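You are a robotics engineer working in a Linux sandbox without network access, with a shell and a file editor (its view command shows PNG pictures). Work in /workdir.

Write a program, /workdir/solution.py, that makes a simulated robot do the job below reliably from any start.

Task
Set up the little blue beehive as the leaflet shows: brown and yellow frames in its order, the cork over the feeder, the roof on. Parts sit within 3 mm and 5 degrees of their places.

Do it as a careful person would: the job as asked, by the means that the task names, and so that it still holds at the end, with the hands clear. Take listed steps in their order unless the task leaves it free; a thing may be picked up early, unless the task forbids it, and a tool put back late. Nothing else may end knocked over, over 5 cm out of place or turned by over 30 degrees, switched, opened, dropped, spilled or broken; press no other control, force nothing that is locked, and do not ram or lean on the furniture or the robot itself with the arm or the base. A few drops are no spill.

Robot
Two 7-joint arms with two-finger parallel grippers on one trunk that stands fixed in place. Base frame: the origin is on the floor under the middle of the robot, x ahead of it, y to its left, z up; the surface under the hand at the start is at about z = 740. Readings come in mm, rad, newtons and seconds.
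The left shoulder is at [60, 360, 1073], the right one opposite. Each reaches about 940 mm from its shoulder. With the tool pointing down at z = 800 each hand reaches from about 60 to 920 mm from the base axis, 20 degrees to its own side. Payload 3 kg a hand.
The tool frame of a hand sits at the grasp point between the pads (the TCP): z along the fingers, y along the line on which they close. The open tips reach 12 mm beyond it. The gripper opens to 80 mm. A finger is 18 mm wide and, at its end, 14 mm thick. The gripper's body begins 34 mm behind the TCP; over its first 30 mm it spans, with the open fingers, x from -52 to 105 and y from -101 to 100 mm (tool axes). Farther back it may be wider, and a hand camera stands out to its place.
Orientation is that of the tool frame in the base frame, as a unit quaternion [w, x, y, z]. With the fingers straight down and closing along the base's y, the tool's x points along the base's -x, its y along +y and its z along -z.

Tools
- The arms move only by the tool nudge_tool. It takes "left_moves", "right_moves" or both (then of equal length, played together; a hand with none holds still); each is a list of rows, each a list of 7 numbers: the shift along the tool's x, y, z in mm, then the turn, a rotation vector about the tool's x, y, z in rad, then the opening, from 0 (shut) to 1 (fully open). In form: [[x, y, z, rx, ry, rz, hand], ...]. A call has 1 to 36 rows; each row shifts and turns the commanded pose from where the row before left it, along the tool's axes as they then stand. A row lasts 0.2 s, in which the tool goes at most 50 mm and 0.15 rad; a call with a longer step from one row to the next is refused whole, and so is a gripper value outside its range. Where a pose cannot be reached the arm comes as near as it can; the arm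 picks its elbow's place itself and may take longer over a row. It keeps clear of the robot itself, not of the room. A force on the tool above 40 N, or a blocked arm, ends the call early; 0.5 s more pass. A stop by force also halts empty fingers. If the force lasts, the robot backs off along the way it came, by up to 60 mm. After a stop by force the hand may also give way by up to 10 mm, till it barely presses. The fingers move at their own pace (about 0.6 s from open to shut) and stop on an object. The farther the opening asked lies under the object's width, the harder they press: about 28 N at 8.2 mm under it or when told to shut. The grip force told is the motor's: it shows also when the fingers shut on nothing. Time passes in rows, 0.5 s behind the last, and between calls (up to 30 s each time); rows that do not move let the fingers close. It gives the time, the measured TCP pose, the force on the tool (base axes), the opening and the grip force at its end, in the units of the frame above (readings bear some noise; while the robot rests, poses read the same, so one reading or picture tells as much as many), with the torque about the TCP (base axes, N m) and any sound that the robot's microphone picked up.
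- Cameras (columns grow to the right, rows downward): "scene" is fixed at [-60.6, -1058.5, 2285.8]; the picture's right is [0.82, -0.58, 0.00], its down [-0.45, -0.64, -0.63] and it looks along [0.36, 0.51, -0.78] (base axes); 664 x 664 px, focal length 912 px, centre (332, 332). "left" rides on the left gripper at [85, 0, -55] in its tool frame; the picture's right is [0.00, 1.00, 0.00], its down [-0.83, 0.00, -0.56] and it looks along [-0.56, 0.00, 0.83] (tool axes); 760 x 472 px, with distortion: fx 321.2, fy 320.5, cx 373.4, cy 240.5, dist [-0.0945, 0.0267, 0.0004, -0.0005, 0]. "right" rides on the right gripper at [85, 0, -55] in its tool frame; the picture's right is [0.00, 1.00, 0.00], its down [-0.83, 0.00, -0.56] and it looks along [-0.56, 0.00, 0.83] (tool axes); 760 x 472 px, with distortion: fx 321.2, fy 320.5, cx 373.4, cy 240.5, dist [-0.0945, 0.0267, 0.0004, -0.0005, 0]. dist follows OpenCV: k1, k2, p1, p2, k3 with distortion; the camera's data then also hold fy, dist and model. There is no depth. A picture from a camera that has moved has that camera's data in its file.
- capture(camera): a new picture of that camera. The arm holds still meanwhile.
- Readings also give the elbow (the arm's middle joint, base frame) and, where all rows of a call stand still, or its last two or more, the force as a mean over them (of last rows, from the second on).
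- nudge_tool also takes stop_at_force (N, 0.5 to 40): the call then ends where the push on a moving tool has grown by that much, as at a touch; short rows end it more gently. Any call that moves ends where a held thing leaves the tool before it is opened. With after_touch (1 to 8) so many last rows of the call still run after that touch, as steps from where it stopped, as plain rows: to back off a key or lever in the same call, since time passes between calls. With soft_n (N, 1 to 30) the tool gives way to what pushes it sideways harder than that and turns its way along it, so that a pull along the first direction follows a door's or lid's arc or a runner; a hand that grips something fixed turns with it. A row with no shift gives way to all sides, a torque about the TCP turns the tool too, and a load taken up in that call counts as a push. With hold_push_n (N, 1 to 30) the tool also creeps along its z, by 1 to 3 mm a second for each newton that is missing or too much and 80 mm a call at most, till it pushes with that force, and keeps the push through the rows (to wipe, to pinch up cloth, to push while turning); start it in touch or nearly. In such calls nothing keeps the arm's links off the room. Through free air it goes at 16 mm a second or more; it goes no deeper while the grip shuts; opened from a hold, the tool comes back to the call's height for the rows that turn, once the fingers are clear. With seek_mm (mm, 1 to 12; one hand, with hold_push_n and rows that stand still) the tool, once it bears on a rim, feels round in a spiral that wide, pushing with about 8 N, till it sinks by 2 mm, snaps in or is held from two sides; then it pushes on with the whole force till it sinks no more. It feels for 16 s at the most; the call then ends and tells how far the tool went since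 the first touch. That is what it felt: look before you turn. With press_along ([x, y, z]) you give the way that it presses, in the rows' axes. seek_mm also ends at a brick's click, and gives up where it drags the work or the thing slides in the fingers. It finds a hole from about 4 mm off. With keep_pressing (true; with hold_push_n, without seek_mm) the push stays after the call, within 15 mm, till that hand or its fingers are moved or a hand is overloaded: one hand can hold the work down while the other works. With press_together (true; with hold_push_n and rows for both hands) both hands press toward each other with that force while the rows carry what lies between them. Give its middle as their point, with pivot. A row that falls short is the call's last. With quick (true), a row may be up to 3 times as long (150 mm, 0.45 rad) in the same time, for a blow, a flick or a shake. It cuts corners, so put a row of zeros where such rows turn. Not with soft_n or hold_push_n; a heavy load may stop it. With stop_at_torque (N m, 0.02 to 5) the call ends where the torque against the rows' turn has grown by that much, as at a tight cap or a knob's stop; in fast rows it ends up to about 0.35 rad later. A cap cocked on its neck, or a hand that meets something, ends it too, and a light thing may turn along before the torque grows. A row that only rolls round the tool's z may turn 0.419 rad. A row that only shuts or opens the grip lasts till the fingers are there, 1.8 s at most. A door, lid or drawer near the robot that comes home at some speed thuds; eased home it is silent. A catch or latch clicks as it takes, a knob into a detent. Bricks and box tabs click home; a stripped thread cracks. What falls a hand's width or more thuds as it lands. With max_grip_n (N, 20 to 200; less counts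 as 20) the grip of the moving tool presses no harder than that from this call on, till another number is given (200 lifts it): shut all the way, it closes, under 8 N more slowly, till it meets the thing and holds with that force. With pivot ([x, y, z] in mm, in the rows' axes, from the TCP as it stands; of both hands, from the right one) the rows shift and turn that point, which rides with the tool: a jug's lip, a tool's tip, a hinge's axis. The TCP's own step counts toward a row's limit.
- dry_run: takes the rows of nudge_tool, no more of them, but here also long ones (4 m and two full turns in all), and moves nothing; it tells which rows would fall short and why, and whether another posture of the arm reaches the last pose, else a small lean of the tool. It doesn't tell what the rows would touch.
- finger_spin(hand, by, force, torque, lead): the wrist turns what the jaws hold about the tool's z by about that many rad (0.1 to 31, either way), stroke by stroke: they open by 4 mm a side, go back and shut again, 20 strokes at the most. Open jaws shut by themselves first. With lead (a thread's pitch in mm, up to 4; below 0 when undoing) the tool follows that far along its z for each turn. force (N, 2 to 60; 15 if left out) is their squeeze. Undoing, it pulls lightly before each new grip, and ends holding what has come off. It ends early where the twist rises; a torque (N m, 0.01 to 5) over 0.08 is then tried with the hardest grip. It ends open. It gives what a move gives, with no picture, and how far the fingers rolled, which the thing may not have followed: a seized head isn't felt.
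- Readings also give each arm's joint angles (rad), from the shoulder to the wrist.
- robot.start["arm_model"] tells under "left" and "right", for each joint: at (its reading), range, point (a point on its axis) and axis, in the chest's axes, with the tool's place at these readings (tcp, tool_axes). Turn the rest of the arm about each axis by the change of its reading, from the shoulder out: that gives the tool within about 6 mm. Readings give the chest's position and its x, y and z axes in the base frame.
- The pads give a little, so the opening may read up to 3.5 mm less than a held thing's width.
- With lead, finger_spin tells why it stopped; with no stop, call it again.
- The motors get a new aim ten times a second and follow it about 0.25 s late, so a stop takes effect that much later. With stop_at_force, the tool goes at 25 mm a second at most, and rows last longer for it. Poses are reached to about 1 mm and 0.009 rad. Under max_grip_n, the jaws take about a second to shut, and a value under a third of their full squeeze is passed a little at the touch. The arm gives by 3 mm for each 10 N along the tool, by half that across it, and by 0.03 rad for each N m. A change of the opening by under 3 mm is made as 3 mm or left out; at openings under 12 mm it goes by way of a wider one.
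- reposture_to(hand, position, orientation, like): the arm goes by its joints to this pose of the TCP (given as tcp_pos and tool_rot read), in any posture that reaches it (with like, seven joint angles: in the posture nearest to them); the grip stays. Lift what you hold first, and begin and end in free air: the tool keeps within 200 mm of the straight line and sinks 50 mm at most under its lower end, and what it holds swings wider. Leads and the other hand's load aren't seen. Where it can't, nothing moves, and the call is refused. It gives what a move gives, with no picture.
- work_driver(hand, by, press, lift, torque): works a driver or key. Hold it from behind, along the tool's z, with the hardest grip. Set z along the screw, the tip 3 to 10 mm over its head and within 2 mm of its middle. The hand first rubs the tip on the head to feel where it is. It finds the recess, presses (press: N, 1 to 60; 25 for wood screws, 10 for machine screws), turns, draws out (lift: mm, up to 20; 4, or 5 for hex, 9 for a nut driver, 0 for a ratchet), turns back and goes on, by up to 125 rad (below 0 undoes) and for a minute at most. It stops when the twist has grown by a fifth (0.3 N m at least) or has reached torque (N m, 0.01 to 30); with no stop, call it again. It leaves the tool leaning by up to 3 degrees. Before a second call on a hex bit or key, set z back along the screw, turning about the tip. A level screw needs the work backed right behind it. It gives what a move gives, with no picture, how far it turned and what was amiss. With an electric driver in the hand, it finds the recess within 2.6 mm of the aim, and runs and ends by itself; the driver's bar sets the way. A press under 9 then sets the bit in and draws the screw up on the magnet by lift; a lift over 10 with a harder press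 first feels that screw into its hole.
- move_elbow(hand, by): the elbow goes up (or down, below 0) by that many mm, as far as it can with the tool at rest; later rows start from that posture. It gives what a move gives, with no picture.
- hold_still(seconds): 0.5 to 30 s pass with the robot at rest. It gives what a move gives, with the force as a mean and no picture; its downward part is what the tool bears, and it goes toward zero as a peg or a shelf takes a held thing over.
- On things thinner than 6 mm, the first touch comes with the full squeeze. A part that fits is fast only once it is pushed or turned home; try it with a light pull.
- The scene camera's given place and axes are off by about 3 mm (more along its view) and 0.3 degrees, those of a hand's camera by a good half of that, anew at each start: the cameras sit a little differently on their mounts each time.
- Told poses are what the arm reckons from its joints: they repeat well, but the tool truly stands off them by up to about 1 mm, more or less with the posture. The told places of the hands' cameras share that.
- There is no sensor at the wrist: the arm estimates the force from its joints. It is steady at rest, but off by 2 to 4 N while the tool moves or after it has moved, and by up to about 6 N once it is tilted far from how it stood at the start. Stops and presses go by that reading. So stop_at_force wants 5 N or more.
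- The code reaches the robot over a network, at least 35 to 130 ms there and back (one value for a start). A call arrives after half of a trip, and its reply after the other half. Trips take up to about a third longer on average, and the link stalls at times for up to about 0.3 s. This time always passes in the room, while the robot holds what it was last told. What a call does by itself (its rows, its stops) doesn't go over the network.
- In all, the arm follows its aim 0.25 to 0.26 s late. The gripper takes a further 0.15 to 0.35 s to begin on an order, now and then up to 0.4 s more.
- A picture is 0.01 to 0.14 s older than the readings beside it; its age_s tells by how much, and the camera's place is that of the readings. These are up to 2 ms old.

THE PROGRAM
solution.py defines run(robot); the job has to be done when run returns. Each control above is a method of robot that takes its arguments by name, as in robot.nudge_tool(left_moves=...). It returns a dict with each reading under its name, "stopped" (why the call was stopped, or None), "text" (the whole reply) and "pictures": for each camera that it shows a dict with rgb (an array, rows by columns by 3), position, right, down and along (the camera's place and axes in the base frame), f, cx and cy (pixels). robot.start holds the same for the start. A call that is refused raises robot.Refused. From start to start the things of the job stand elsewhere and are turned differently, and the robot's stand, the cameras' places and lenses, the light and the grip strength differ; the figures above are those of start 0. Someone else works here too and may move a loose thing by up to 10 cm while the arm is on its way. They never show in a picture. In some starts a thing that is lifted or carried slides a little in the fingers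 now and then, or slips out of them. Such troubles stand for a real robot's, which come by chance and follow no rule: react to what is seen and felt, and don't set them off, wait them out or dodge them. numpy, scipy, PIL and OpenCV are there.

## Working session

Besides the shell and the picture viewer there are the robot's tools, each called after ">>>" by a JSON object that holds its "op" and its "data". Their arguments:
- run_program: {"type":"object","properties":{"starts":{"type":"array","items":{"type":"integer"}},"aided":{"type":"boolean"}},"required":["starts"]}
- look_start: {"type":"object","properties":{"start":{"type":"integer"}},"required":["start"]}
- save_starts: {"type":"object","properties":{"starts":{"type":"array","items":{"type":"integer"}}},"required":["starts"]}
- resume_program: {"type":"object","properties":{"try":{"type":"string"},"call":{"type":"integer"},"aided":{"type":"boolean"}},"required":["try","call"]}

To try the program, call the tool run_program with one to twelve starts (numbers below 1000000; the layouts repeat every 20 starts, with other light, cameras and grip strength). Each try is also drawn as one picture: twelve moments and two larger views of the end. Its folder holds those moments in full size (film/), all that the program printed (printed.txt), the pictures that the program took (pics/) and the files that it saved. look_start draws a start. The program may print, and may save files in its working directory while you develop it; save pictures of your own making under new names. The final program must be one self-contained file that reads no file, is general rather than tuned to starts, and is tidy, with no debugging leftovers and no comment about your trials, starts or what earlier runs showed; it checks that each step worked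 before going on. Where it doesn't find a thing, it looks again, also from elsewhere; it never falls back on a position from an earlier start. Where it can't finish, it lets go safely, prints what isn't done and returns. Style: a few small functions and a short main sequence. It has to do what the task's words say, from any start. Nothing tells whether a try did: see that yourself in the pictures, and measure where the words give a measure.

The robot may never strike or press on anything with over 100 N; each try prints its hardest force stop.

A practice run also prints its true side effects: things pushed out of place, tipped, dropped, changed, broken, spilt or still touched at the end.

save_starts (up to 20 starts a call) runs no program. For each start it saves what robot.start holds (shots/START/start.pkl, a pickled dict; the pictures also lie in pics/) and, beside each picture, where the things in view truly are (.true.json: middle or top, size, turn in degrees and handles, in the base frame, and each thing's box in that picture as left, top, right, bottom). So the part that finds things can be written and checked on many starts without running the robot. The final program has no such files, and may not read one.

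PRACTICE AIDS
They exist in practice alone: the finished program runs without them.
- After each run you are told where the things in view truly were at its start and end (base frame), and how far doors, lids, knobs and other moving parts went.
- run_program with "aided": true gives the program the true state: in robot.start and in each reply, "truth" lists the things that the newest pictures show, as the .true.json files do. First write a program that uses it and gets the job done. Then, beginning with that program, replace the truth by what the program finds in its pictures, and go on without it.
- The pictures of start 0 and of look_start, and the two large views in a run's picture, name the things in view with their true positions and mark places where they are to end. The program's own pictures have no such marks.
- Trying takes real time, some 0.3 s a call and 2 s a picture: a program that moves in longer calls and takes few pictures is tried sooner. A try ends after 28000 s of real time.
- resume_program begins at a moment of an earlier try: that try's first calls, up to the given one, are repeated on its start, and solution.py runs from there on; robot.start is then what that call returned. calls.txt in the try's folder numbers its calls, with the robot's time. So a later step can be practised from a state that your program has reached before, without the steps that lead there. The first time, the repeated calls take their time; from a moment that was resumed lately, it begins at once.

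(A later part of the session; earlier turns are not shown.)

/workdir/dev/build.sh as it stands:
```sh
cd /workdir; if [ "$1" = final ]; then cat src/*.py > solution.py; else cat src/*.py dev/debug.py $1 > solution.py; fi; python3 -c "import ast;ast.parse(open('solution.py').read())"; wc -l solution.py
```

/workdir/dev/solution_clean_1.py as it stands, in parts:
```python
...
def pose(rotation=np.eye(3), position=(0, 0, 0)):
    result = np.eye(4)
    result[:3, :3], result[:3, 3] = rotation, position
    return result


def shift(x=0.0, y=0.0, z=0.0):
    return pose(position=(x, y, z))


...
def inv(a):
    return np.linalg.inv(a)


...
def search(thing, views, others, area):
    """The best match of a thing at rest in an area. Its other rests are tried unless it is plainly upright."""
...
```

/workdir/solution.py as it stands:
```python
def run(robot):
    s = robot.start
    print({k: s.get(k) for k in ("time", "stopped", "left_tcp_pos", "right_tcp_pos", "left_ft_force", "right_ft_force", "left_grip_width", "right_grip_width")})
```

>>> {"op": "resume_program", "data": {"try": "020_start70", "call": 316, "aided": true}}

```text
start 70: the program ran to its end; ended at 647 s after 0 calls; force stops 1, the hardest at 40 N; side effects: hive bung is still touched; picture: runs/022_start70/film.png
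truly, at the start (base frame, mm): yellow foundation frame middle [845.0, -375.0, 803.0], turned -90.0 degrees; brown comb frame middle [845.0, -255.0, 803.0], turned -90.0 degrees; yellow foundation frame middle [845.0, -415.0, 803.0], turned -90.0 degrees; brown comb frame middle [845.0, -295.0, 803.0], turned -90.0 degrees; brown comb frame middle [845.0, -335.0, 803.0], turned -90.0 degrees; yellow foundation frame middle [845.0, -455.0, 803.0], turned -90.0 degrees; hive feeder middle [696.0, -240.0, 789.0], turned -90.0 degrees; feeder lid middle [623.0, -319.0, 765.0], turned 116.0 degrees; entrance gate middle [613.0, -182.0, 753.0], turned 66.0 degrees; crown board middle [592.0, 235.0, 765.0], turned -170.0 degrees; queen cell plug middle [595.0, -418.0, 763.0], turned 22.0 degrees; cork bung middle [632.0, -487.0, 764.0], turned -79.0 degrees; hive roof middle [868.0, 333.0, 784.0], turned 97.0 degrees; hive body middle [737.0, -40.0, 818.0], turned -90.0 degrees; hive parts board middle [795.0, -40.0, 793.0], turned -90.0 degrees
truly, at the end (base frame, mm): yellow foundation frame middle [756.0, 61.0, 823.0], turned -90.0 degrees; brown comb frame middle [755.0, 31.0, 823.0], turned -90.0 degrees; brown comb frame middle [756.0, -32.0, 823.0], turned -90.0 degrees; brown comb frame middle [754.0, -62.0, 823.0], turned -90.0 degrees; yellow foundation frame middle [755.0, -94.0, 823.0], turned -90.0 degrees; hive feeder middle [755.0, -132.0, 805.0], turned -90.0 degrees; entrance gate middle [674.0, -39.0, 810.0], turned -90.0 degrees; crown board middle [754.0, -39.0, 887.0], turned -90.0 degrees; queen cell plug middle [595.0, -418.0, 763.0], turned 22.0 degrees; cork bung middle [632.0, -487.0, 764.0], turned -79.0 degrees; hive roof middle [868.0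, 333.0, 784.0], turned 97.0 degrees
{'time': 647.1, 'stopped': None, 'left_tcp_pos': [467.7, 600.1, 1098.4], 'right_tcp_pos': [632.0, -486.4, 773.5], 'left_ft_force': [-0.7, 0.1, -1.7], 'right_ft_force': [1.4, 1.9, -0.9], 'left_grip_width': 54.9, 'right_grip_width': 32.5}
```

>>> {"op": "resume_program", "data": {"try": "020_start70", "call": 174, "aided": true}}

```text
start 70: the program ran to its end; ended at 360 s after 0 calls; force stops 0; side effects: hive body is still touched; hive frame0 is still touched; picture: runs/023_start70/film.png
truly, at the start (base frame, mm): yellow foundation frame middle [845.0, -375.0, 803.0], turned -90.0 degrees; brown comb frame middle [845.0, -255.0, 803.0], turned -90.0 degrees; yellow foundation frame middle [845.0, -415.0, 803.0], turned -90.0 degrees; brown comb frame middle [845.0, -295.0, 803.0], turned -90.0 degrees; brown comb frame middle [845.0, -335.0, 803.0], turned -90.0 degrees; yellow foundation frame middle [845.0, -455.0, 803.0], turned -90.0 degrees; hive feeder middle [696.0, -240.0, 789.0], turned -90.0 degrees; feeder lid middle [623.0, -319.0, 765.0], turned 116.0 degrees; entrance gate middle [613.0, -182.0, 753.0], turned 66.0 degrees; crown board middle [592.0, 235.0, 765.0], turned -170.0 degrees; queen cell plug middle [595.0, -418.0, 763.0], turned 22.0 degrees; cork bung middle [632.0, -487.0, 764.0], turned -79.0 degrees; hive roof middle [868.0, 333.0, 784.0], turned 97.0 degrees; hive body middle [737.0, -40.0, 818.0], turned -90.0 degrees; hive parts board middle [795.0, -40.0, 793.0], turned -90.0 degrees
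truly, at the end (base frame, mm): yellow foundation frame middle [757.0, 61.0, 834.0], turned -90.0 degrees; brown comb frame middle [755.0, 30.0, 823.0], turned -90.0 degrees; yellow foundation frame middle [845.0, -415.0, 803.0], turned -90.0 degrees; brown comb frame middle [756.0, -32.0, 823.0], turned -90.0 degrees; brown comb frame middle [754.0, -63.0, 823.0], turned -90.0 degrees; yellow foundation frame middle [845.0, -455.0, 803.0], turned -90.0 degrees; hive feeder middle [755.0, -132.0, 805.0], turned -90.0 degrees; feeder lid middle [755.0, -131.0, 849.0], turned 90.0 degrees; entrance gate middle [613.0, -182.0, 753.0], turned 66.0 degrees; crown board middle [592.0, 235.0, 765.0], turned -170.0 degrees; queen cell plug middle [595.0, -418.0, 763.0], turned 22.0 degrees; cork bung middle [632.0, -487.0, 764.0], turned -79.0 degrees; hive roof middle [868.0, 333.0, 784.0], turned 97.0 degrees; hive body middle [737.0, -39.0, 818.0], turned -90.0 degrees; hive parts board middle [795.0, -40.0, 793.0], turned -90.0 degrees; hive leaflet middle [1090.0, 220.0, 873.0], turned -90.0 degrees
{'time': 360.1, 'stopped': None, 'left_tcp_pos': [468.6, 599.5, 1100.2], 'right_tcp_pos': [737.5, 61.9, 886.9], 'left_ft_force': [-0.8, -1.0, 0.9], 'right_ft_force': [0.4, 1.0, 2.0], 'left_grip_width': 80.0, 'right_grip_width': 14.9}
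```

```bash
cd /workdir; python3 - <<'EOF'
import numpy as np
def load(p):
    r=[l.split() for l in open(p) if l[0].isdigit()]
    t=np.array([float(x[1]) for x in r]); return [x[3] for x in r],np.diff(t,prepend=0),t
a,da,_=load('runs/019_start50/calls.txt'); b,db,t=load('runs/020_start70/calls.txt')
print(' '.join(f'{i+1}{b[i][0]}:{da[i]:.1f}/{db[i]:.1f}' for i in range(160,195)))
print('differ:',' '.join(f'{i+1}:{da[i]:.1f}/{db[i]:.1f}' for i in range(316) if b[i]=='nudge_tool' and abs(da[i]-db[i])>.25))
EOF
```

```text
161d:0.1/0.1 162n:3.3/3.2 163n:2.0/2.0 164c:0.1/0.1 165n:2.5/2.5 166n:1.4/1.3 167n:2.0/2.0 168n:3.7/3.6 169c:0.1/0.1 170n:1.4/1.5 171n:4.5/4.4 172c:0.1/0.1 173n:1.2/1.4 174n:1.5/1.1 175c:0.1/0.1 176n:1.7/1.6 177n:2.2/2.1 178n:2.2/2.2 179c:0.2/0.1 180n:3.8/3.8 181c:0.2/0.1 182n:5.5/5.6 183c:0.1/0.1 184n:4.3/4.2 185c:0.1/0.1 186d:4.8/5.7 187d:0.2/0.1 188n:3.3/2.9 189n:2.0/2.1 190c:0.1/0.0 191n:2.6/2.5 192n:1.4/1.4 193n:2.0/2.2 194n:3.5/3.4 195c:0.1/0.1
differ: 1:4.3/4.6 11:4.3/4.6 24:28.9/34.4 47:3.0/2.7 124:1.4/1.9 148:1.4/1.1 150:1.5/2.0 174:1.5/1.1 188:3.3/2.9 228:1.8/1.4 238:9.0/10.5 279:5.5/5.9 300:3.2/1.7 316:2.0/1.4
```

>>> {"op": "resume_program", "data": {"try": "020_start70", "call": 269, "aided": true}}

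```text
start 70: the program ran to its end; ended at 544 s after 0 calls; force stops 1, the hardest at 40 N; side effects: none; picture: runs/024_start70/film.png
truly, at the start (base frame, mm): yellow foundation frame middle [845.0, -375.0, 803.0], turned -90.0 degrees; brown comb frame middle [845.0, -255.0, 803.0], turned -90.0 degrees; yellow foundation frame middle [845.0, -415.0, 803.0], turned -90.0 degrees; brown comb frame middle [845.0, -295.0, 803.0], turned -90.0 degrees; brown comb frame middle [845.0, -335.0, 803.0], turned -90.0 degrees; yellow foundation frame middle [845.0, -455.0, 803.0], turned -90.0 degrees; hive feeder middle [696.0, -240.0, 789.0], turned -90.0 degrees; feeder lid middle [623.0, -319.0, 765.0], turned 116.0 degrees; entrance gate middle [613.0, -182.0, 753.0], turned 66.0 degrees; crown board middle [592.0, 235.0, 765.0], turned -170.0 degrees; queen cell plug middle [595.0, -418.0, 763.0], turned 22.0 degrees; cork bung middle [632.0, -487.0, 764.0], turned -79.0 degrees; hive roof middle [868.0, 333.0, 784.0], turned 97.0 degrees; hive body middle [737.0, -40.0, 818.0], turned -90.0 degrees; hive parts board middle [795.0, -40.0, 793.0], turned -90.0 degrees
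truly, at the end (base frame, mm): yellow foundation frame middle [756.0, 61.0, 823.0], turned -90.0 degrees; brown comb frame middle [755.0, 31.0, 823.0], turned -90.0 degrees; yellow foundation frame middle [756.0, -1.0, 823.0], turned -90.0 degrees; brown comb frame middle [756.0, -32.0, 823.0], turned -90.0 degrees; brown comb frame middle [754.0, -62.0, 823.0], turned -90.0 degrees; yellow foundation frame middle [755.0, -94.0, 823.0], turned -90.0 degrees; feeder lid middle [755.0, -131.0, 849.0], turned 90.0 degrees; entrance gate middle [674.0, -39.0, 810.0], turned -90.0 degrees; crown board middle [592.0, 235.0, 765.0], turned -170.0 degrees; queen cell plug middle [595.0, -418.0, 763.0], turned 22.0 degrees; cork bung middle [632.0, -487.0, 764.0], turned -79.0 degrees; hive roof middle [868.0, 333.0, 784.0], turned 97.0 degrees; hive body middle [737.0, -39.0, 818.0], turned -90.0 degrees; hive parts board middle [795.0, -40.0, 793.0], turned -90.0 degrees
{'time': 544.2, 'stopped': None, 'left_tcp_pos': [470.7, 599.8, 1100.6], 'right_tcp_pos': [662.7, -38.8, 884.4], 'left_ft_force': [-1.0, -1.8, 0.7], 'right_ft_force': [0.8, 2.3, -2.3], 'left_grip_width': 54.9, 'right_grip_width': 31.6}
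```

```bash
cd /workdir; python3 - <<'EOF'
import numpy as np
def load(p):
    r=[l.split() for l in open(p) if l[0].isdigit()]
    t=np.array([float(x[1]) for x in r]); return [x[3] for x in r],np.diff(t,prepend=0),t
a,da,_=load('runs/019_start50/calls.txt'); b,db,t=load('runs/020_start70/calls.txt')
print(' '.join(f'{i+1}{b[i][0]}:{da[i]:.1f}/{db[i]:.1f}' for i in range(195,316) if b[i][0]!='c'))
EOF
```

```text
196n:1.4/1.4 197n:4.5/4.5 199n:1.3/1.3 200n:1.3/1.2 202n:1.8/1.8 203n:2.2/2.2 204n:2.4/2.2 206n:3.9/3.8 208n:5.4/5.6 210n:4.3/4.2 212d:4.0/5.3 213d:0.1/0.0 214n:3.0/3.0 215n:2.1/2.0 217n:2.6/2.5 218n:1.4/1.4 219n:2.2/2.2 220n:3.3/3.2 222n:1.3/1.3 223n:4.5/4.5 225n:1.2/1.4 226n:1.2/1.2 228n:1.8/1.4 229n:2.2/2.2 230n:2.4/2.4 232n:3.9/3.8 234n:4.7/4.7 236n:4.3/4.3 238n:9.0/10.5 239d:0.1/0.1 240d:0.1/0.1 241d:0.1/0.1 242d:0.2/0.1 243n:6.0/6.2 244n:5.4/5.4 246n:2.6/2.5 247n:1.9/1.9 248n:2.8/2.8 249n:3.5/3.4 251n:4.8/4.8 253n:2.7/2.5 254n:1.3/1.3 255n:1.2/1.2 256n:2.2/2.2 257n:1.2/1.2 258n:4.0/4.0 259n:4.5/4.4 260n:1.2/1.2 262n:1.4/1.3 263n:1.4/1.4 265n:1.3/1.3 266n:3.0/2.8 268n:2.1/2.2 269n:2.3/2.2 270n:2.4/2.6 272n:4.2/4.2 274n:4.9/4.9 275n:3.2/3.2 277n:4.3/4.2 279n:5.5/5.9 280d:0.1/0.0 281d:0.1/0.1 282n:4.3/4.2 284n:3.9/3.8 286n:5.9/6.0 287n:5.3/5.3 289n:2.6/2.5 290n:1.4/1.4 291n:2.9/2.8 292n:4.0/4.0 294n:1.4/1.5 295n:1.6/1.6 297n:1.6/1.5 298n:1.6/1.6 300n:3.2/1.7 301n:2.2/2.2 302n:7.3/7.2 304n:3.9/3.8 306n:5.8/5.8 308n:4.3/4.3 310d:2.7/3.9 311d:0.2/0.1 312n:2.2/2.2 313n:5.3/5.2 315n:2.5/2.5 316n:2.0/1.4
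```

>>> {"op": "resume_program", "data": {"try": "020_start70", "call": 254, "aided": true}}

```text
start 70: the program ran to its end; ended at 519 s after 0 calls; force stops 1, the hardest at 40 N; side effects: hive door is still touched; picture: runs/025_start70/film.png
truly, at the start (base frame, mm): yellow foundation frame middle [845.0, -375.0, 803.0], turned -90.0 degrees; brown comb frame middle [845.0, -255.0, 803.0], turned -90.0 degrees; yellow foundation frame middle [845.0, -415.0, 803.0], turned -90.0 degrees; brown comb frame middle [845.0, -295.0, 803.0], turned -90.0 degrees; brown comb frame middle [845.0, -335.0, 803.0], turned -90.0 degrees; yellow foundation frame middle [845.0, -455.0, 803.0], turned -90.0 degrees; hive feeder middle [696.0, -240.0, 789.0], turned -90.0 degrees; feeder lid middle [623.0, -319.0, 765.0], turned 116.0 degrees; entrance gate middle [613.0, -182.0, 753.0], turned 66.0 degrees; crown board middle [592.0, 235.0, 765.0], turned -170.0 degrees; queen cell plug middle [595.0, -418.0, 763.0], turned 22.0 degrees; cork bung middle [632.0, -487.0, 764.0], turned -79.0 degrees; hive roof middle [868.0, 333.0, 784.0], turned 97.0 degrees; hive body middle [737.0, -40.0, 818.0], turned -90.0 degrees; hive parts board middle [795.0, -40.0, 793.0], turned -90.0 degrees
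truly, at the end (base frame, mm): yellow foundation frame middle [756.0, 61.0, 823.0], turned -90.0 degrees; brown comb frame middle [755.0, 31.0, 823.0], turned -90.0 degrees; yellow foundation frame middle [756.0, -1.0, 823.0], turned -90.0 degrees; brown comb frame middle [756.0, -32.0, 823.0], turned -90.0 degrees; brown comb frame middle [754.0, -62.0, 823.0], turned -90.0 degrees; yellow foundation frame middle [755.0, -94.0, 823.0], turned -90.0 degrees; feeder lid middle [755.0, -131.0, 849.0], turned 90.0 degrees; entrance gate middle [521.0, 12.0, 1008.0], turned 0.0 degrees; crown board middle [592.0, 235.0, 765.0], turned -170.0 degrees; queen cell plug middle [595.0, -418.0, 763.0], turned 22.0 degrees; cork bung middle [632.0, -487.0, 764.0], turned -79.0 degrees; hive roof middle [868.0, 333.0, 784.0], turned 97.0 degrees; hive body middle [737.0, -39.0, 818.0], turned -90.0 degrees; hive parts board middle [795.0, -40.0, 793.0], turned -90.0 degrees
{'time': 518.5, 'stopped': None, 'left_tcp_pos': [520.4, 18.6, 1025.7], 'right_tcp_pos': [520.5, -19.7, 1033.0], 'left_ft_force': [0.1, -2.2, -0.5], 'right_ft_force': [4.0, 1.1, -1.5], 'left_grip_width': 49.0, 'right_grip_width': 25.4}
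```

>>> {"op": "resume_program", "data": {"try": "020_start70", "call": 247, "aided": true}}

```text
start 70: the program ran to its end; ended at 504 s after 0 calls; force stops 1, the hardest at 40 N; side effects: hive door is still touched; picture: runs/026_start70/film.png
truly, at the start (base frame, mm): yellow foundation frame middle [845.0, -375.0, 803.0], turned -90.0 degrees; brown comb frame middle [845.0, -255.0, 803.0], turned -90.0 degrees; yellow foundation frame middle [845.0, -415.0, 803.0], turned -90.0 degrees; brown comb frame middle [845.0, -295.0, 803.0], turned -90.0 degrees; brown comb frame middle [845.0, -335.0, 803.0], turned -90.0 degrees; yellow foundation frame middle [845.0, -455.0, 803.0], turned -90.0 degrees; hive feeder middle [696.0, -240.0, 789.0], turned -90.0 degrees; feeder lid middle [623.0, -319.0, 765.0], turned 116.0 degrees; entrance gate middle [613.0, -182.0, 753.0], turned 66.0 degrees; crown board middle [592.0, 235.0, 765.0], turned -170.0 degrees; queen cell plug middle [595.0, -418.0, 763.0], turned 22.0 degrees; cork bung middle [632.0, -487.0, 764.0], turned -79.0 degrees; hive roof middle [868.0, 333.0, 784.0], turned 97.0 degrees; hive body middle [737.0, -40.0, 818.0], turned -90.0 degrees; hive parts board middle [795.0, -40.0, 793.0], turned -90.0 degrees
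truly, at the end (base frame, mm): yellow foundation frame middle [756.0, 61.0, 823.0], turned -90.0 degrees; brown comb frame middle [755.0, 31.0, 823.0], turned -90.0 degrees; yellow foundation frame middle [756.0, -1.0, 823.0], turned -90.0 degrees; brown comb frame middle [756.0, -32.0, 823.0], turned -90.0 degrees; brown comb frame middle [754.0, -62.0, 823.0], turned -90.0 degrees; yellow foundation frame middle [755.0, -94.0, 823.0], turned -90.0 degrees; feeder lid middle [755.0, -131.0, 849.0], turned 90.0 degrees; entrance gate middle [613.0, -181.0, 753.0], turned 66.0 degrees; crown board middle [592.0, 235.0, 765.0], turned -170.0 degrees; queen cell plug middle [595.0, -418.0, 763.0], turned 22.0 degrees; cork bung middle [632.0, -487.0, 764.0], turned -79.0 degrees; hive roof middle [868.0, 333.0, 784.0], turned 97.0 degrees; hive body middle [737.0, -39.0, 818.0], turned -90.0 degrees; hive parts board middle [795.0, -40.0, 793.0], turned -90.0 degrees
{'time': 503.5, 'stopped': None, 'left_tcp_pos': [614.6, -182.2, 771.8], 'right_tcp_pos': [470.1, -599.6, 1100.3], 'left_ft_force': [0.2, -1.7, -1.2], 'right_ft_force': [1.2, 2.6, -2.3], 'left_grip_width': 49.0, 'right_grip_width': 21.1}
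```

>>> {"op": "resume_program", "data": {"try": "020_start70", "call": 228, "aided": true}}

```text
start 70: the program ran to its end; ended at 459 s after 0 calls; force stops 1, the hardest at 40 N; side effects: none; picture: runs/027_start70/film.png
truly, at the start (base frame, mm): yellow foundation frame middle [845.0, -375.0, 803.0], turned -90.0 degrees; brown comb frame middle [845.0, -255.0, 803.0], turned -90.0 degrees; yellow foundation frame middle [845.0, -415.0, 803.0], turned -90.0 degrees; brown comb frame middle [845.0, -295.0, 803.0], turned -90.0 degrees; brown comb frame middle [845.0, -335.0, 803.0], turned -90.0 degrees; yellow foundation frame middle [845.0, -455.0, 803.0], turned -90.0 degrees; hive feeder middle [696.0, -240.0, 789.0], turned -90.0 degrees; feeder lid middle [623.0, -319.0, 765.0], turned 116.0 degrees; entrance gate middle [613.0, -182.0, 753.0], turned 66.0 degrees; crown board middle [592.0, 235.0, 765.0], turned -170.0 degrees; queen cell plug middle [595.0, -418.0, 763.0], turned 22.0 degrees; cork bung middle [632.0, -487.0, 764.0], turned -79.0 degrees; hive roof middle [868.0, 333.0, 784.0], turned 97.0 degrees; hive body middle [737.0, -40.0, 818.0], turned -90.0 degrees; hive parts board middle [795.0, -40.0, 793.0], turned -90.0 degrees
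truly, at the end (base frame, mm): yellow foundation frame middle [756.0, 61.0, 823.0], turned -90.0 degrees; brown comb frame middle [755.0, 31.0, 823.0], turned -90.0 degrees; yellow foundation frame middle [756.0, -1.0, 823.0], turned -90.0 degrees; brown comb frame middle [756.0, -32.0, 823.0], turned -90.0 degrees; brown comb frame middle [754.0, -62.0, 823.0], turned -90.0 degrees; yellow foundation frame middle [755.0, -94.0, 823.0], turned -90.0 degrees; hive feeder middle [755.0, -132.0, 805.0], turned -90.0 degrees; feeder lid middle [755.0, -131.0, 849.0], turned 90.0 degrees; entrance gate middle [613.0, -182.0, 753.0], turned 66.0 degrees; crown board middle [592.0, 235.0, 765.0], turned -170.0 degrees; queen cell plug middle [595.0, -418.0, 763.0], turned 22.0 degrees; cork bung middle [632.0, -487.0, 764.0], turned -79.0 degrees; hive roof middle [868.0, 333.0, 784.0], turned 97.0 degrees; hive body middle [737.0, -39.0, 818.0], turned -90.0 degrees; hive parts board middle [795.0, -40.0, 793.0], turned -90.0 degrees
{'time': 458.9, 'stopped': 'stopped in row 1 (right hand): the force on the tool passed its limit at 40 N (the readings are from after the stop); the commanded pose is now the measured one', 'left_tcp_pos': [468.7, 599.6, 1100.1], 'right_tcp_pos': [754.8, -94.1, 882.5], 'left_ft_force': [-0.4, -0.5, -0.6], 'right_ft_force': [-0.6, 0.1, -4.4], 'left_grip_width': 80.0, 'right_grip_width': 21.1}
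```

```bash
cd /workdir && cp dev/solution_clean_1.py solution.py && cat > dev/caps.py <<'EOF'
"tool poses at the captures of a clean run"
import sys,json,glob,re,numpy as np
sys.path.insert(0,'/workdir'); import solution as S
np.set_printoptions(suppress=True,precision=1,linewidth=200)
def caps(run):
    d=f'/workdir/runs/{run}'; calls=[int(l.split()[0]) for l in open(d+'/calls.txt') if l.strip().endswith('capture')]
    files=[f for f in sorted(glob.glob(d+'/pics/*.png')) if re.search(r'/\d+_(left|right)\.png$',f) and not f.split('/')[-1].startswith('000')]
    assert len(calls)==len(files)
    mount=S.pose(np.c_[[0,1,0],[-.83,0,-.56],[-.56,0,.83]]/np.linalg.norm([.83,.56]),S.LENS); mount[:3,0]=[0,1,0]
    for c,f in zip(calls,files):
        p=json.load(open(f[:-4]+'.json')); t=S.pose(np.c_[p['right'],p['down'],p['along']],p['position'])@S.inv(mount)
        yield c,f,t
if __name__=='__main__':
    for c,f,t in caps(sys.argv[1]):
        if int(sys.argv[2])<=c<=int(sys.argv[3]): print(c,f.split('/')[-1],t[:3,3],np.round(t[:3,2]*100),np.round(t[:3,1]*100))
EOF
python3 dev/caps.py 020_start70 186 232; echo; python3 dev/caps.py 019_start50 212 232
```

```text
190 222_right.png [ 838.5 -414.6  889.3] [ 13.  -0. -99.] [  0. 100.   0.]
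195 228_right.png [754.1  -0.3 984.8] [ 13.   0. -99.] [ -0. 100.   0.]
198 231_right.png [753.4  -0.4 892.8] [ 14.   0. -99.] [  0. 100.   0.]
201 234_right.png [754.   -0.4 882.5] [ 14.   0. -99.] [  0. 100.   0.]
205 238_right.png [733.5   5.4 968.6] [   0.    0. -100.] [31. 95.  0.]
207 240_right.png [747.2 -20.3 968. ] [   0.    0. -100.] [-95.  30.  -0.]
209 243_right.png [ 829.  -437.9  950. ] [  -0.   -0. -100.] [79. 62. -0.]
211 245_right.png [ 825.3 -468.8  949.7] [   1.    0. -100.] [-62.  79.  -0.]
216 250_right.png [ 838.7 -454.2  889.1] [ 13.   1. -99.] [  0. 100.   1.]
221 256_right.png [754.3 -93.6 984.7] [ 13.   1. -99.] [  0. 100.   1.]
224 259_right.png [754.6 -93.5 891.9] [ 14.   0. -99.] [  0. 100.   0.]
227 262_right.png [754.2 -94.  882.4] [ 13.   1. -99.] [  0. 100.   1.]
231 266_right.png [734.1 -85.1 968.9] [   0.   -0. -100.] [41. 91. -0.]

216 251_right.png [ 841.7 -454.2  889.1] [ 13.   1. -99.] [  0. 100.   1.]
221 256_right.png [754.9 -93.1 984. ] [ 13.   0. -99.] [ -0. 100.   0.]
224 260_right.png [756.7 -93.4 891.4] [ 13.   1. -99.] [ -0. 100.   1.]
227 263_right.png [755.9 -93.1 881.1] [ 13.   1. -99.] [ -0. 100.   0.]
231 267_right.png [737.5 -83.9 968.7] [   0.   -0. -100.] [41. 91. -0.]
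```

```bash
cd /workdir && python3 - <<'EOF'
import sys,numpy as np
sys.path.insert(0,'/workdir/dev'); from caps import *
r=[l.split() for l in open('runs/020_start68/calls.txt') if l[0].isdigit()]; t=np.array([float(x[1]) for x in r]); d=np.diff(t,prepend=0)
for c,f,T in caps('020_start68'):
    if [x[3][0] for x in r[c:c+4]]==list('nnnc') and T[2,3]<935 and abs(T[0,3]-740)<110 and abs(T[1,3]-10)<140 and d[c+1]>1.9: print(c,T[:3,3],d[c:c+3])
EOF
cat > solution.py <<'EOF'
def run(robot):
    s = robot.start
    print({k: s.get(k) for k in ("time", "stopped", "left_tcp_pos", "right_tcp_pos", "left_grip_width", "right_grip_width")})
EOF
```

```text
44 [726.5 -63.8 842.4] [1.4 2.2 2.9]
98 [756.5 -83.7 860.2] [1.7 2.2 5.2]
124 [753.4  80.1 876.6] [1.4 2.2 2.2]
150 [753.3  18.4 874.6] [1.9 2.2 2.4]
176 [754.1 -12.9 884.3] [1.7 2.2 2.4]
207 [738.6 111.8 887. ] [1.5 2.2 2.2]
233 [755.2  49.1 882.8] [1.1 2.2 2.3]
259 [757.1 -43.9 882.9] [1.6 2.2 2.4]
299 [664.6  11.2 850.2] [2.5 2.2 4.2]
329 [754.4 -19.3 897.8] [2.7 2.2 3.6]
356 [755.9 -76.4 894.9] [2.3 2.2 3.8]
382 [755.8  33.1 895.5] [1.9 2.2 2.8]
444 [755.2  10.8 927.4] [2.1 2.2 2. ]
```

>>> {"op": "resume_program", "data": {"try": "020_start68", "call": 234, "aided": true}}

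```text
start 68: the program ran to its end; ended at 502 s after 0 calls; force stops 1, the hardest at 40 N; side effects: none; picture: runs/028_start68/film.png
truly, at the start (base frame, mm): yellow foundation frame middle [845.0, -325.0, 803.0], turned -90.0 degrees; brown comb frame middle [845.0, -205.0, 803.0], turned -90.0 degrees; yellow foundation frame middle [845.0, -365.0, 803.0], turned -90.0 degrees; brown comb frame middle [845.0, -245.0, 803.0], turned -90.0 degrees; brown comb frame middle [845.0, -285.0, 803.0], turned -90.0 degrees; yellow foundation frame middle [845.0, -405.0, 803.0], turned -90.0 degrees; hive feeder middle [579.0, -199.0, 777.0], turned 165.0 degrees; feeder lid middle [699.0, -281.0, 765.0], turned 76.0 degrees; entrance gate middle [644.0, -433.0, 757.0], turned 27.0 degrees; crown board middle [643.0, 309.0, 767.0], turned 119.0 degrees; queen cell plug middle [691.0, -376.0, 775.0], turned -170.0 degrees; cork bung middle [576.0, -351.0, 752.0], turned -168.0 degrees; hive roof middle [882.0, 330.0, 784.0], turned -90.0 degrees; hive body middle [737.0, 10.0, 818.0], turned -90.0 degrees
truly, at the end (base frame, mm): yellow foundation frame middle [756.0, 110.0, 823.0], turned -91.0 degrees; brown comb frame middle [754.0, 80.0, 823.0], turned -90.0 degrees; yellow foundation frame middle [756.0, 48.0, 824.0], turned -90.0 degrees; brown comb frame middle [754.0, 18.0, 823.0], turned -90.0 degrees; brown comb frame middle [754.0, -14.0, 823.0], turned -90.0 degrees; yellow foundation frame middle [845.0, -405.0, 803.0], turned -90.0 degrees; hive feeder middle [755.0, -84.0, 805.0], turned 90.0 degrees; feeder lid middle [756.0, -83.0, 849.0], turned 90.0 degrees; entrance gate middle [644.0, -433.0, 757.0], turned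 27.0 degrees; crown board middle [643.0, 309.0, 767.0], turned 119.0 degrees; queen cell plug middle [691.0, -376.0, 775.0], turned -170.0 degrees; cork bung middle [576.0, -351.0, 752.0], turned -168.0 degrees; hive roof middle [882.0, 330.0, 784.0], turned -90.0 degrees; hive body middle [737.0, 10.0, 818.0], turned -90.0 degrees; hive parts board middle [795.0, 10.0, 793.0], turned -90.0 degrees; hive leaflet middle [1085.0, 270.0, 873.0], turned -90.0 degrees
{'time': 501.9, 'stopped': 'stopped in row 1 (right hand): the force on the tool passed its limit at 40 N (the readings are from after the stop); the commanded pose is now the measured one', 'left_tcp_pos': [469.9, 599.6, 1099.3], 'right_tcp_pos': [755.2, 49.7, 883.5], 'left_grip_width': 79.9, 'right_grip_width': 21.0}
```

```bash
cd /workdir && cp dev/solution_clean_1.py solution.py && python3 - <<'EOF'
import pickle,glob,numpy as np,re,collections
np.set_printoptions(suppress=True,precision=1,linewidth=200)
for run in ['021_start68','021_start70']+[d.split('/')[-1] for d in sorted(glob.glob('runs/016_start*'))[:6]]:
    last=None; out=[]
    for f in sorted(glob.glob(f'runs/{run}/v*.pkl')):
        p=pickle.load(open(f,'rb')); h=[np.array(t['centre'],float) for t in p['truth'] if t['name']=='hive body' and 'centre' in t]
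        if h:
            if last is not None and np.linalg.norm(h[0]-last[0])>.55: out.append(f"{last[1]}->{f[-7:-4]} {(h[0]-last[0])[:2]} tool{(last[2][:3,3]-last[0]-(18,0,-66.5)).round()}")
            last=(h[0],f[-7:-4],p['tool'])
    print(run,'; '.join(out))
EOF
grep -h -i "PLAN" runs/017_start4*/log.txt | head -16 | cut -c1-170; grep -n "hold.rise" src/*.py
```

```text
021_start68 057->058 [0. 1.] tool[ -1. -23. 131.]; 083->084 [1. 2.] tool[  0. -54. 128.]
021_start70 072->073 [0. 1.] tool[ -1. -54. 130.]
016_start20 069->070 [0. 1.] tool[ -0.  39. 130.]
016_start21 072->073 [0. 1.] tool[  0. -55. 129.]
016_start22 
016_start23 092->093 [0. 1.] tool[  2. -55. 129.]; 136->137 [ 0. -1.] tool[  1.  21. 146.]
016_start24 
016_start25 
 270s #30   PLAN r c0.2 at[30. 20. 74.] w3 tilt8 wr-62 st402 rise0 > r c0.1 at[30. 20. 74.] w3 tilt0 wr-61 st629 rise0 
 312s #56   PLAN r c0.4 at[ 0.  0. 24.] w12 tilt16 wr-39 st414 rise0 > r c0.0 at[ 0.  0. 24.] w12 tilt0 wr30 st597 rise0 
 367s #83   PLAN r c1.1 at[ 0.  0. 96.] w16 tilt1 wr-49 st665 rise0 > r c0.3 at[ 0.  0. 96.] w16 tilt0 wr-73 st657 rise0 
 429s #109   PLAN r c1.1 at[ 0.  0. 96.] w16 tilt0 wr-46 st663 rise0 > r c0.2 at[ 0.  0. 96.] w16 tilt0 wr-68 st630 rise0 
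 487s #135   PLAN r c1.1 at[ 0.  0. 96.] w16 tilt0 wr-43 st663 rise0 > r c2.7 at[ 0.  0. 96.] w16 tilt0 wr-66 st619 rise8 
 538s #161   PLAN r c2.2 at[15.  0. 98.] w16 tilt0 wr-40 st651 rise0 > r c4.5 at[15.  0. 98.] w16 tilt0 wr-75 st659 rise9 
 586s #187   PLAN r c1.0 at[ 0.  0. 96.] w16 tilt0 wr-37 st669 rise0 > r c2.8 at[ 0.  0. 96.] w16 tilt0 wr-71 st643 rise8 
 636s #213   PLAN r c0.1 at[ 0.  0. 96.] w16 tilt0 wr-34 st676 rise0 > r c2.7 at[ 0.  0. 96.] w16 tilt0 wr-64 st609 rise8 
 699s #237   NO PLAN
 867s #270   PLAN l c0.6 at[ 8.  0. 57.] w50 tilt1 wr-32 st414 rise0 > r c0.3 at[-18.   0.  85.] w25 tilt0 wr-71 st549 rise0 RELAY
 943s #308   PLAN l c1.4 at[ -1. -30.  25.] w14 tilt10 wr-95 st480 rise0 > l c2.3 at[ -1. -30.  25.] w14 tilt10 wr81 st699 rise0 
1000s #339   PLAN r c0.0 at[ 0.  0. 23.] w34 tilt3 wr-33 st403 rise0 > r c0.3 at[ 0.  0. 23.] w34 tilt0 wr-1 st598 rise0 
1042s #365   PLAN r c0.0 at[ 0.  0. 45.] w25 tilt1 wr3 st438 rise0 > r c0.3 at[ 0.  0. 45.] w25 tilt0 wr-9 st637 rise0 
1082s #392   PLAN l c2.0 at[ 0. -1. 60.] w22 tilt10 wr-35 st701 rise0 > l c1.3 at[ 0. -1. 60.] w22 tilt10 wr-10 st691 rise0 
 261s #30   PLAN r c0.0 at[30. 20. 74.] w3 tilt0 wr29 st419 rise0 > r c0.2 at[30. 20. 74.] w3 tilt0 wr-70 st619 rise0 
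 303s #56   PLAN r c0.5 at[ 0.  0. 24.] w12 tilt2 wr-83 st482 rise0 > r c0.0 at[ 0.  0. 24.] w12 tilt0 wr20 st585 rise0 
src/f_job.py:280:        arm, seat, stops = hold.arm, part.seat @ hold.turned, [*part.stops, shift(z=hold.rise or -1)]
```

```bash
cd /workdir && cp -r src dev/src_020 && python3 - <<'EOF'
p='src/f_job.py'; s=open(p).read()
old="        arm, seat, stops = hold.arm, part.seat @ hold.turned, [*part.stops, shift(z=hold.rise or -1)]\n"
new=("        last = shift(z=hold.rise + 1.5 if hold.rise else -1)  # the fingers clear of its neighbours, or pressed home\n"
     "        arm, seat, stops = hold.arm, part.seat @ hold.turned, [*part.stops, last]\n")
assert old in s; open(p,'w').write(s.replace(old,new))
EOF
sh dev/build.sh final; diff dev/solution_clean_1.py solution.py; awk 'length>120' solution.py | wc -l; python3 -m py_compile solution.py; cp solution.py dev/solution_clean_2.py
```

```text
1342 solution.py
1237c1237,1238
<         arm, seat, stops = hold.arm, part.seat @ hold.turned, [*part.stops, shift(z=hold.rise or -1)]
---
>         last = shift(z=hold.rise + 1.5 if hold.rise else -1)  # the fingers clear of its neighbours, or pressed home
>         arm, seat, stops = hold.arm, part.seat @ hold.turned, [*part.stops, last]
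0
```

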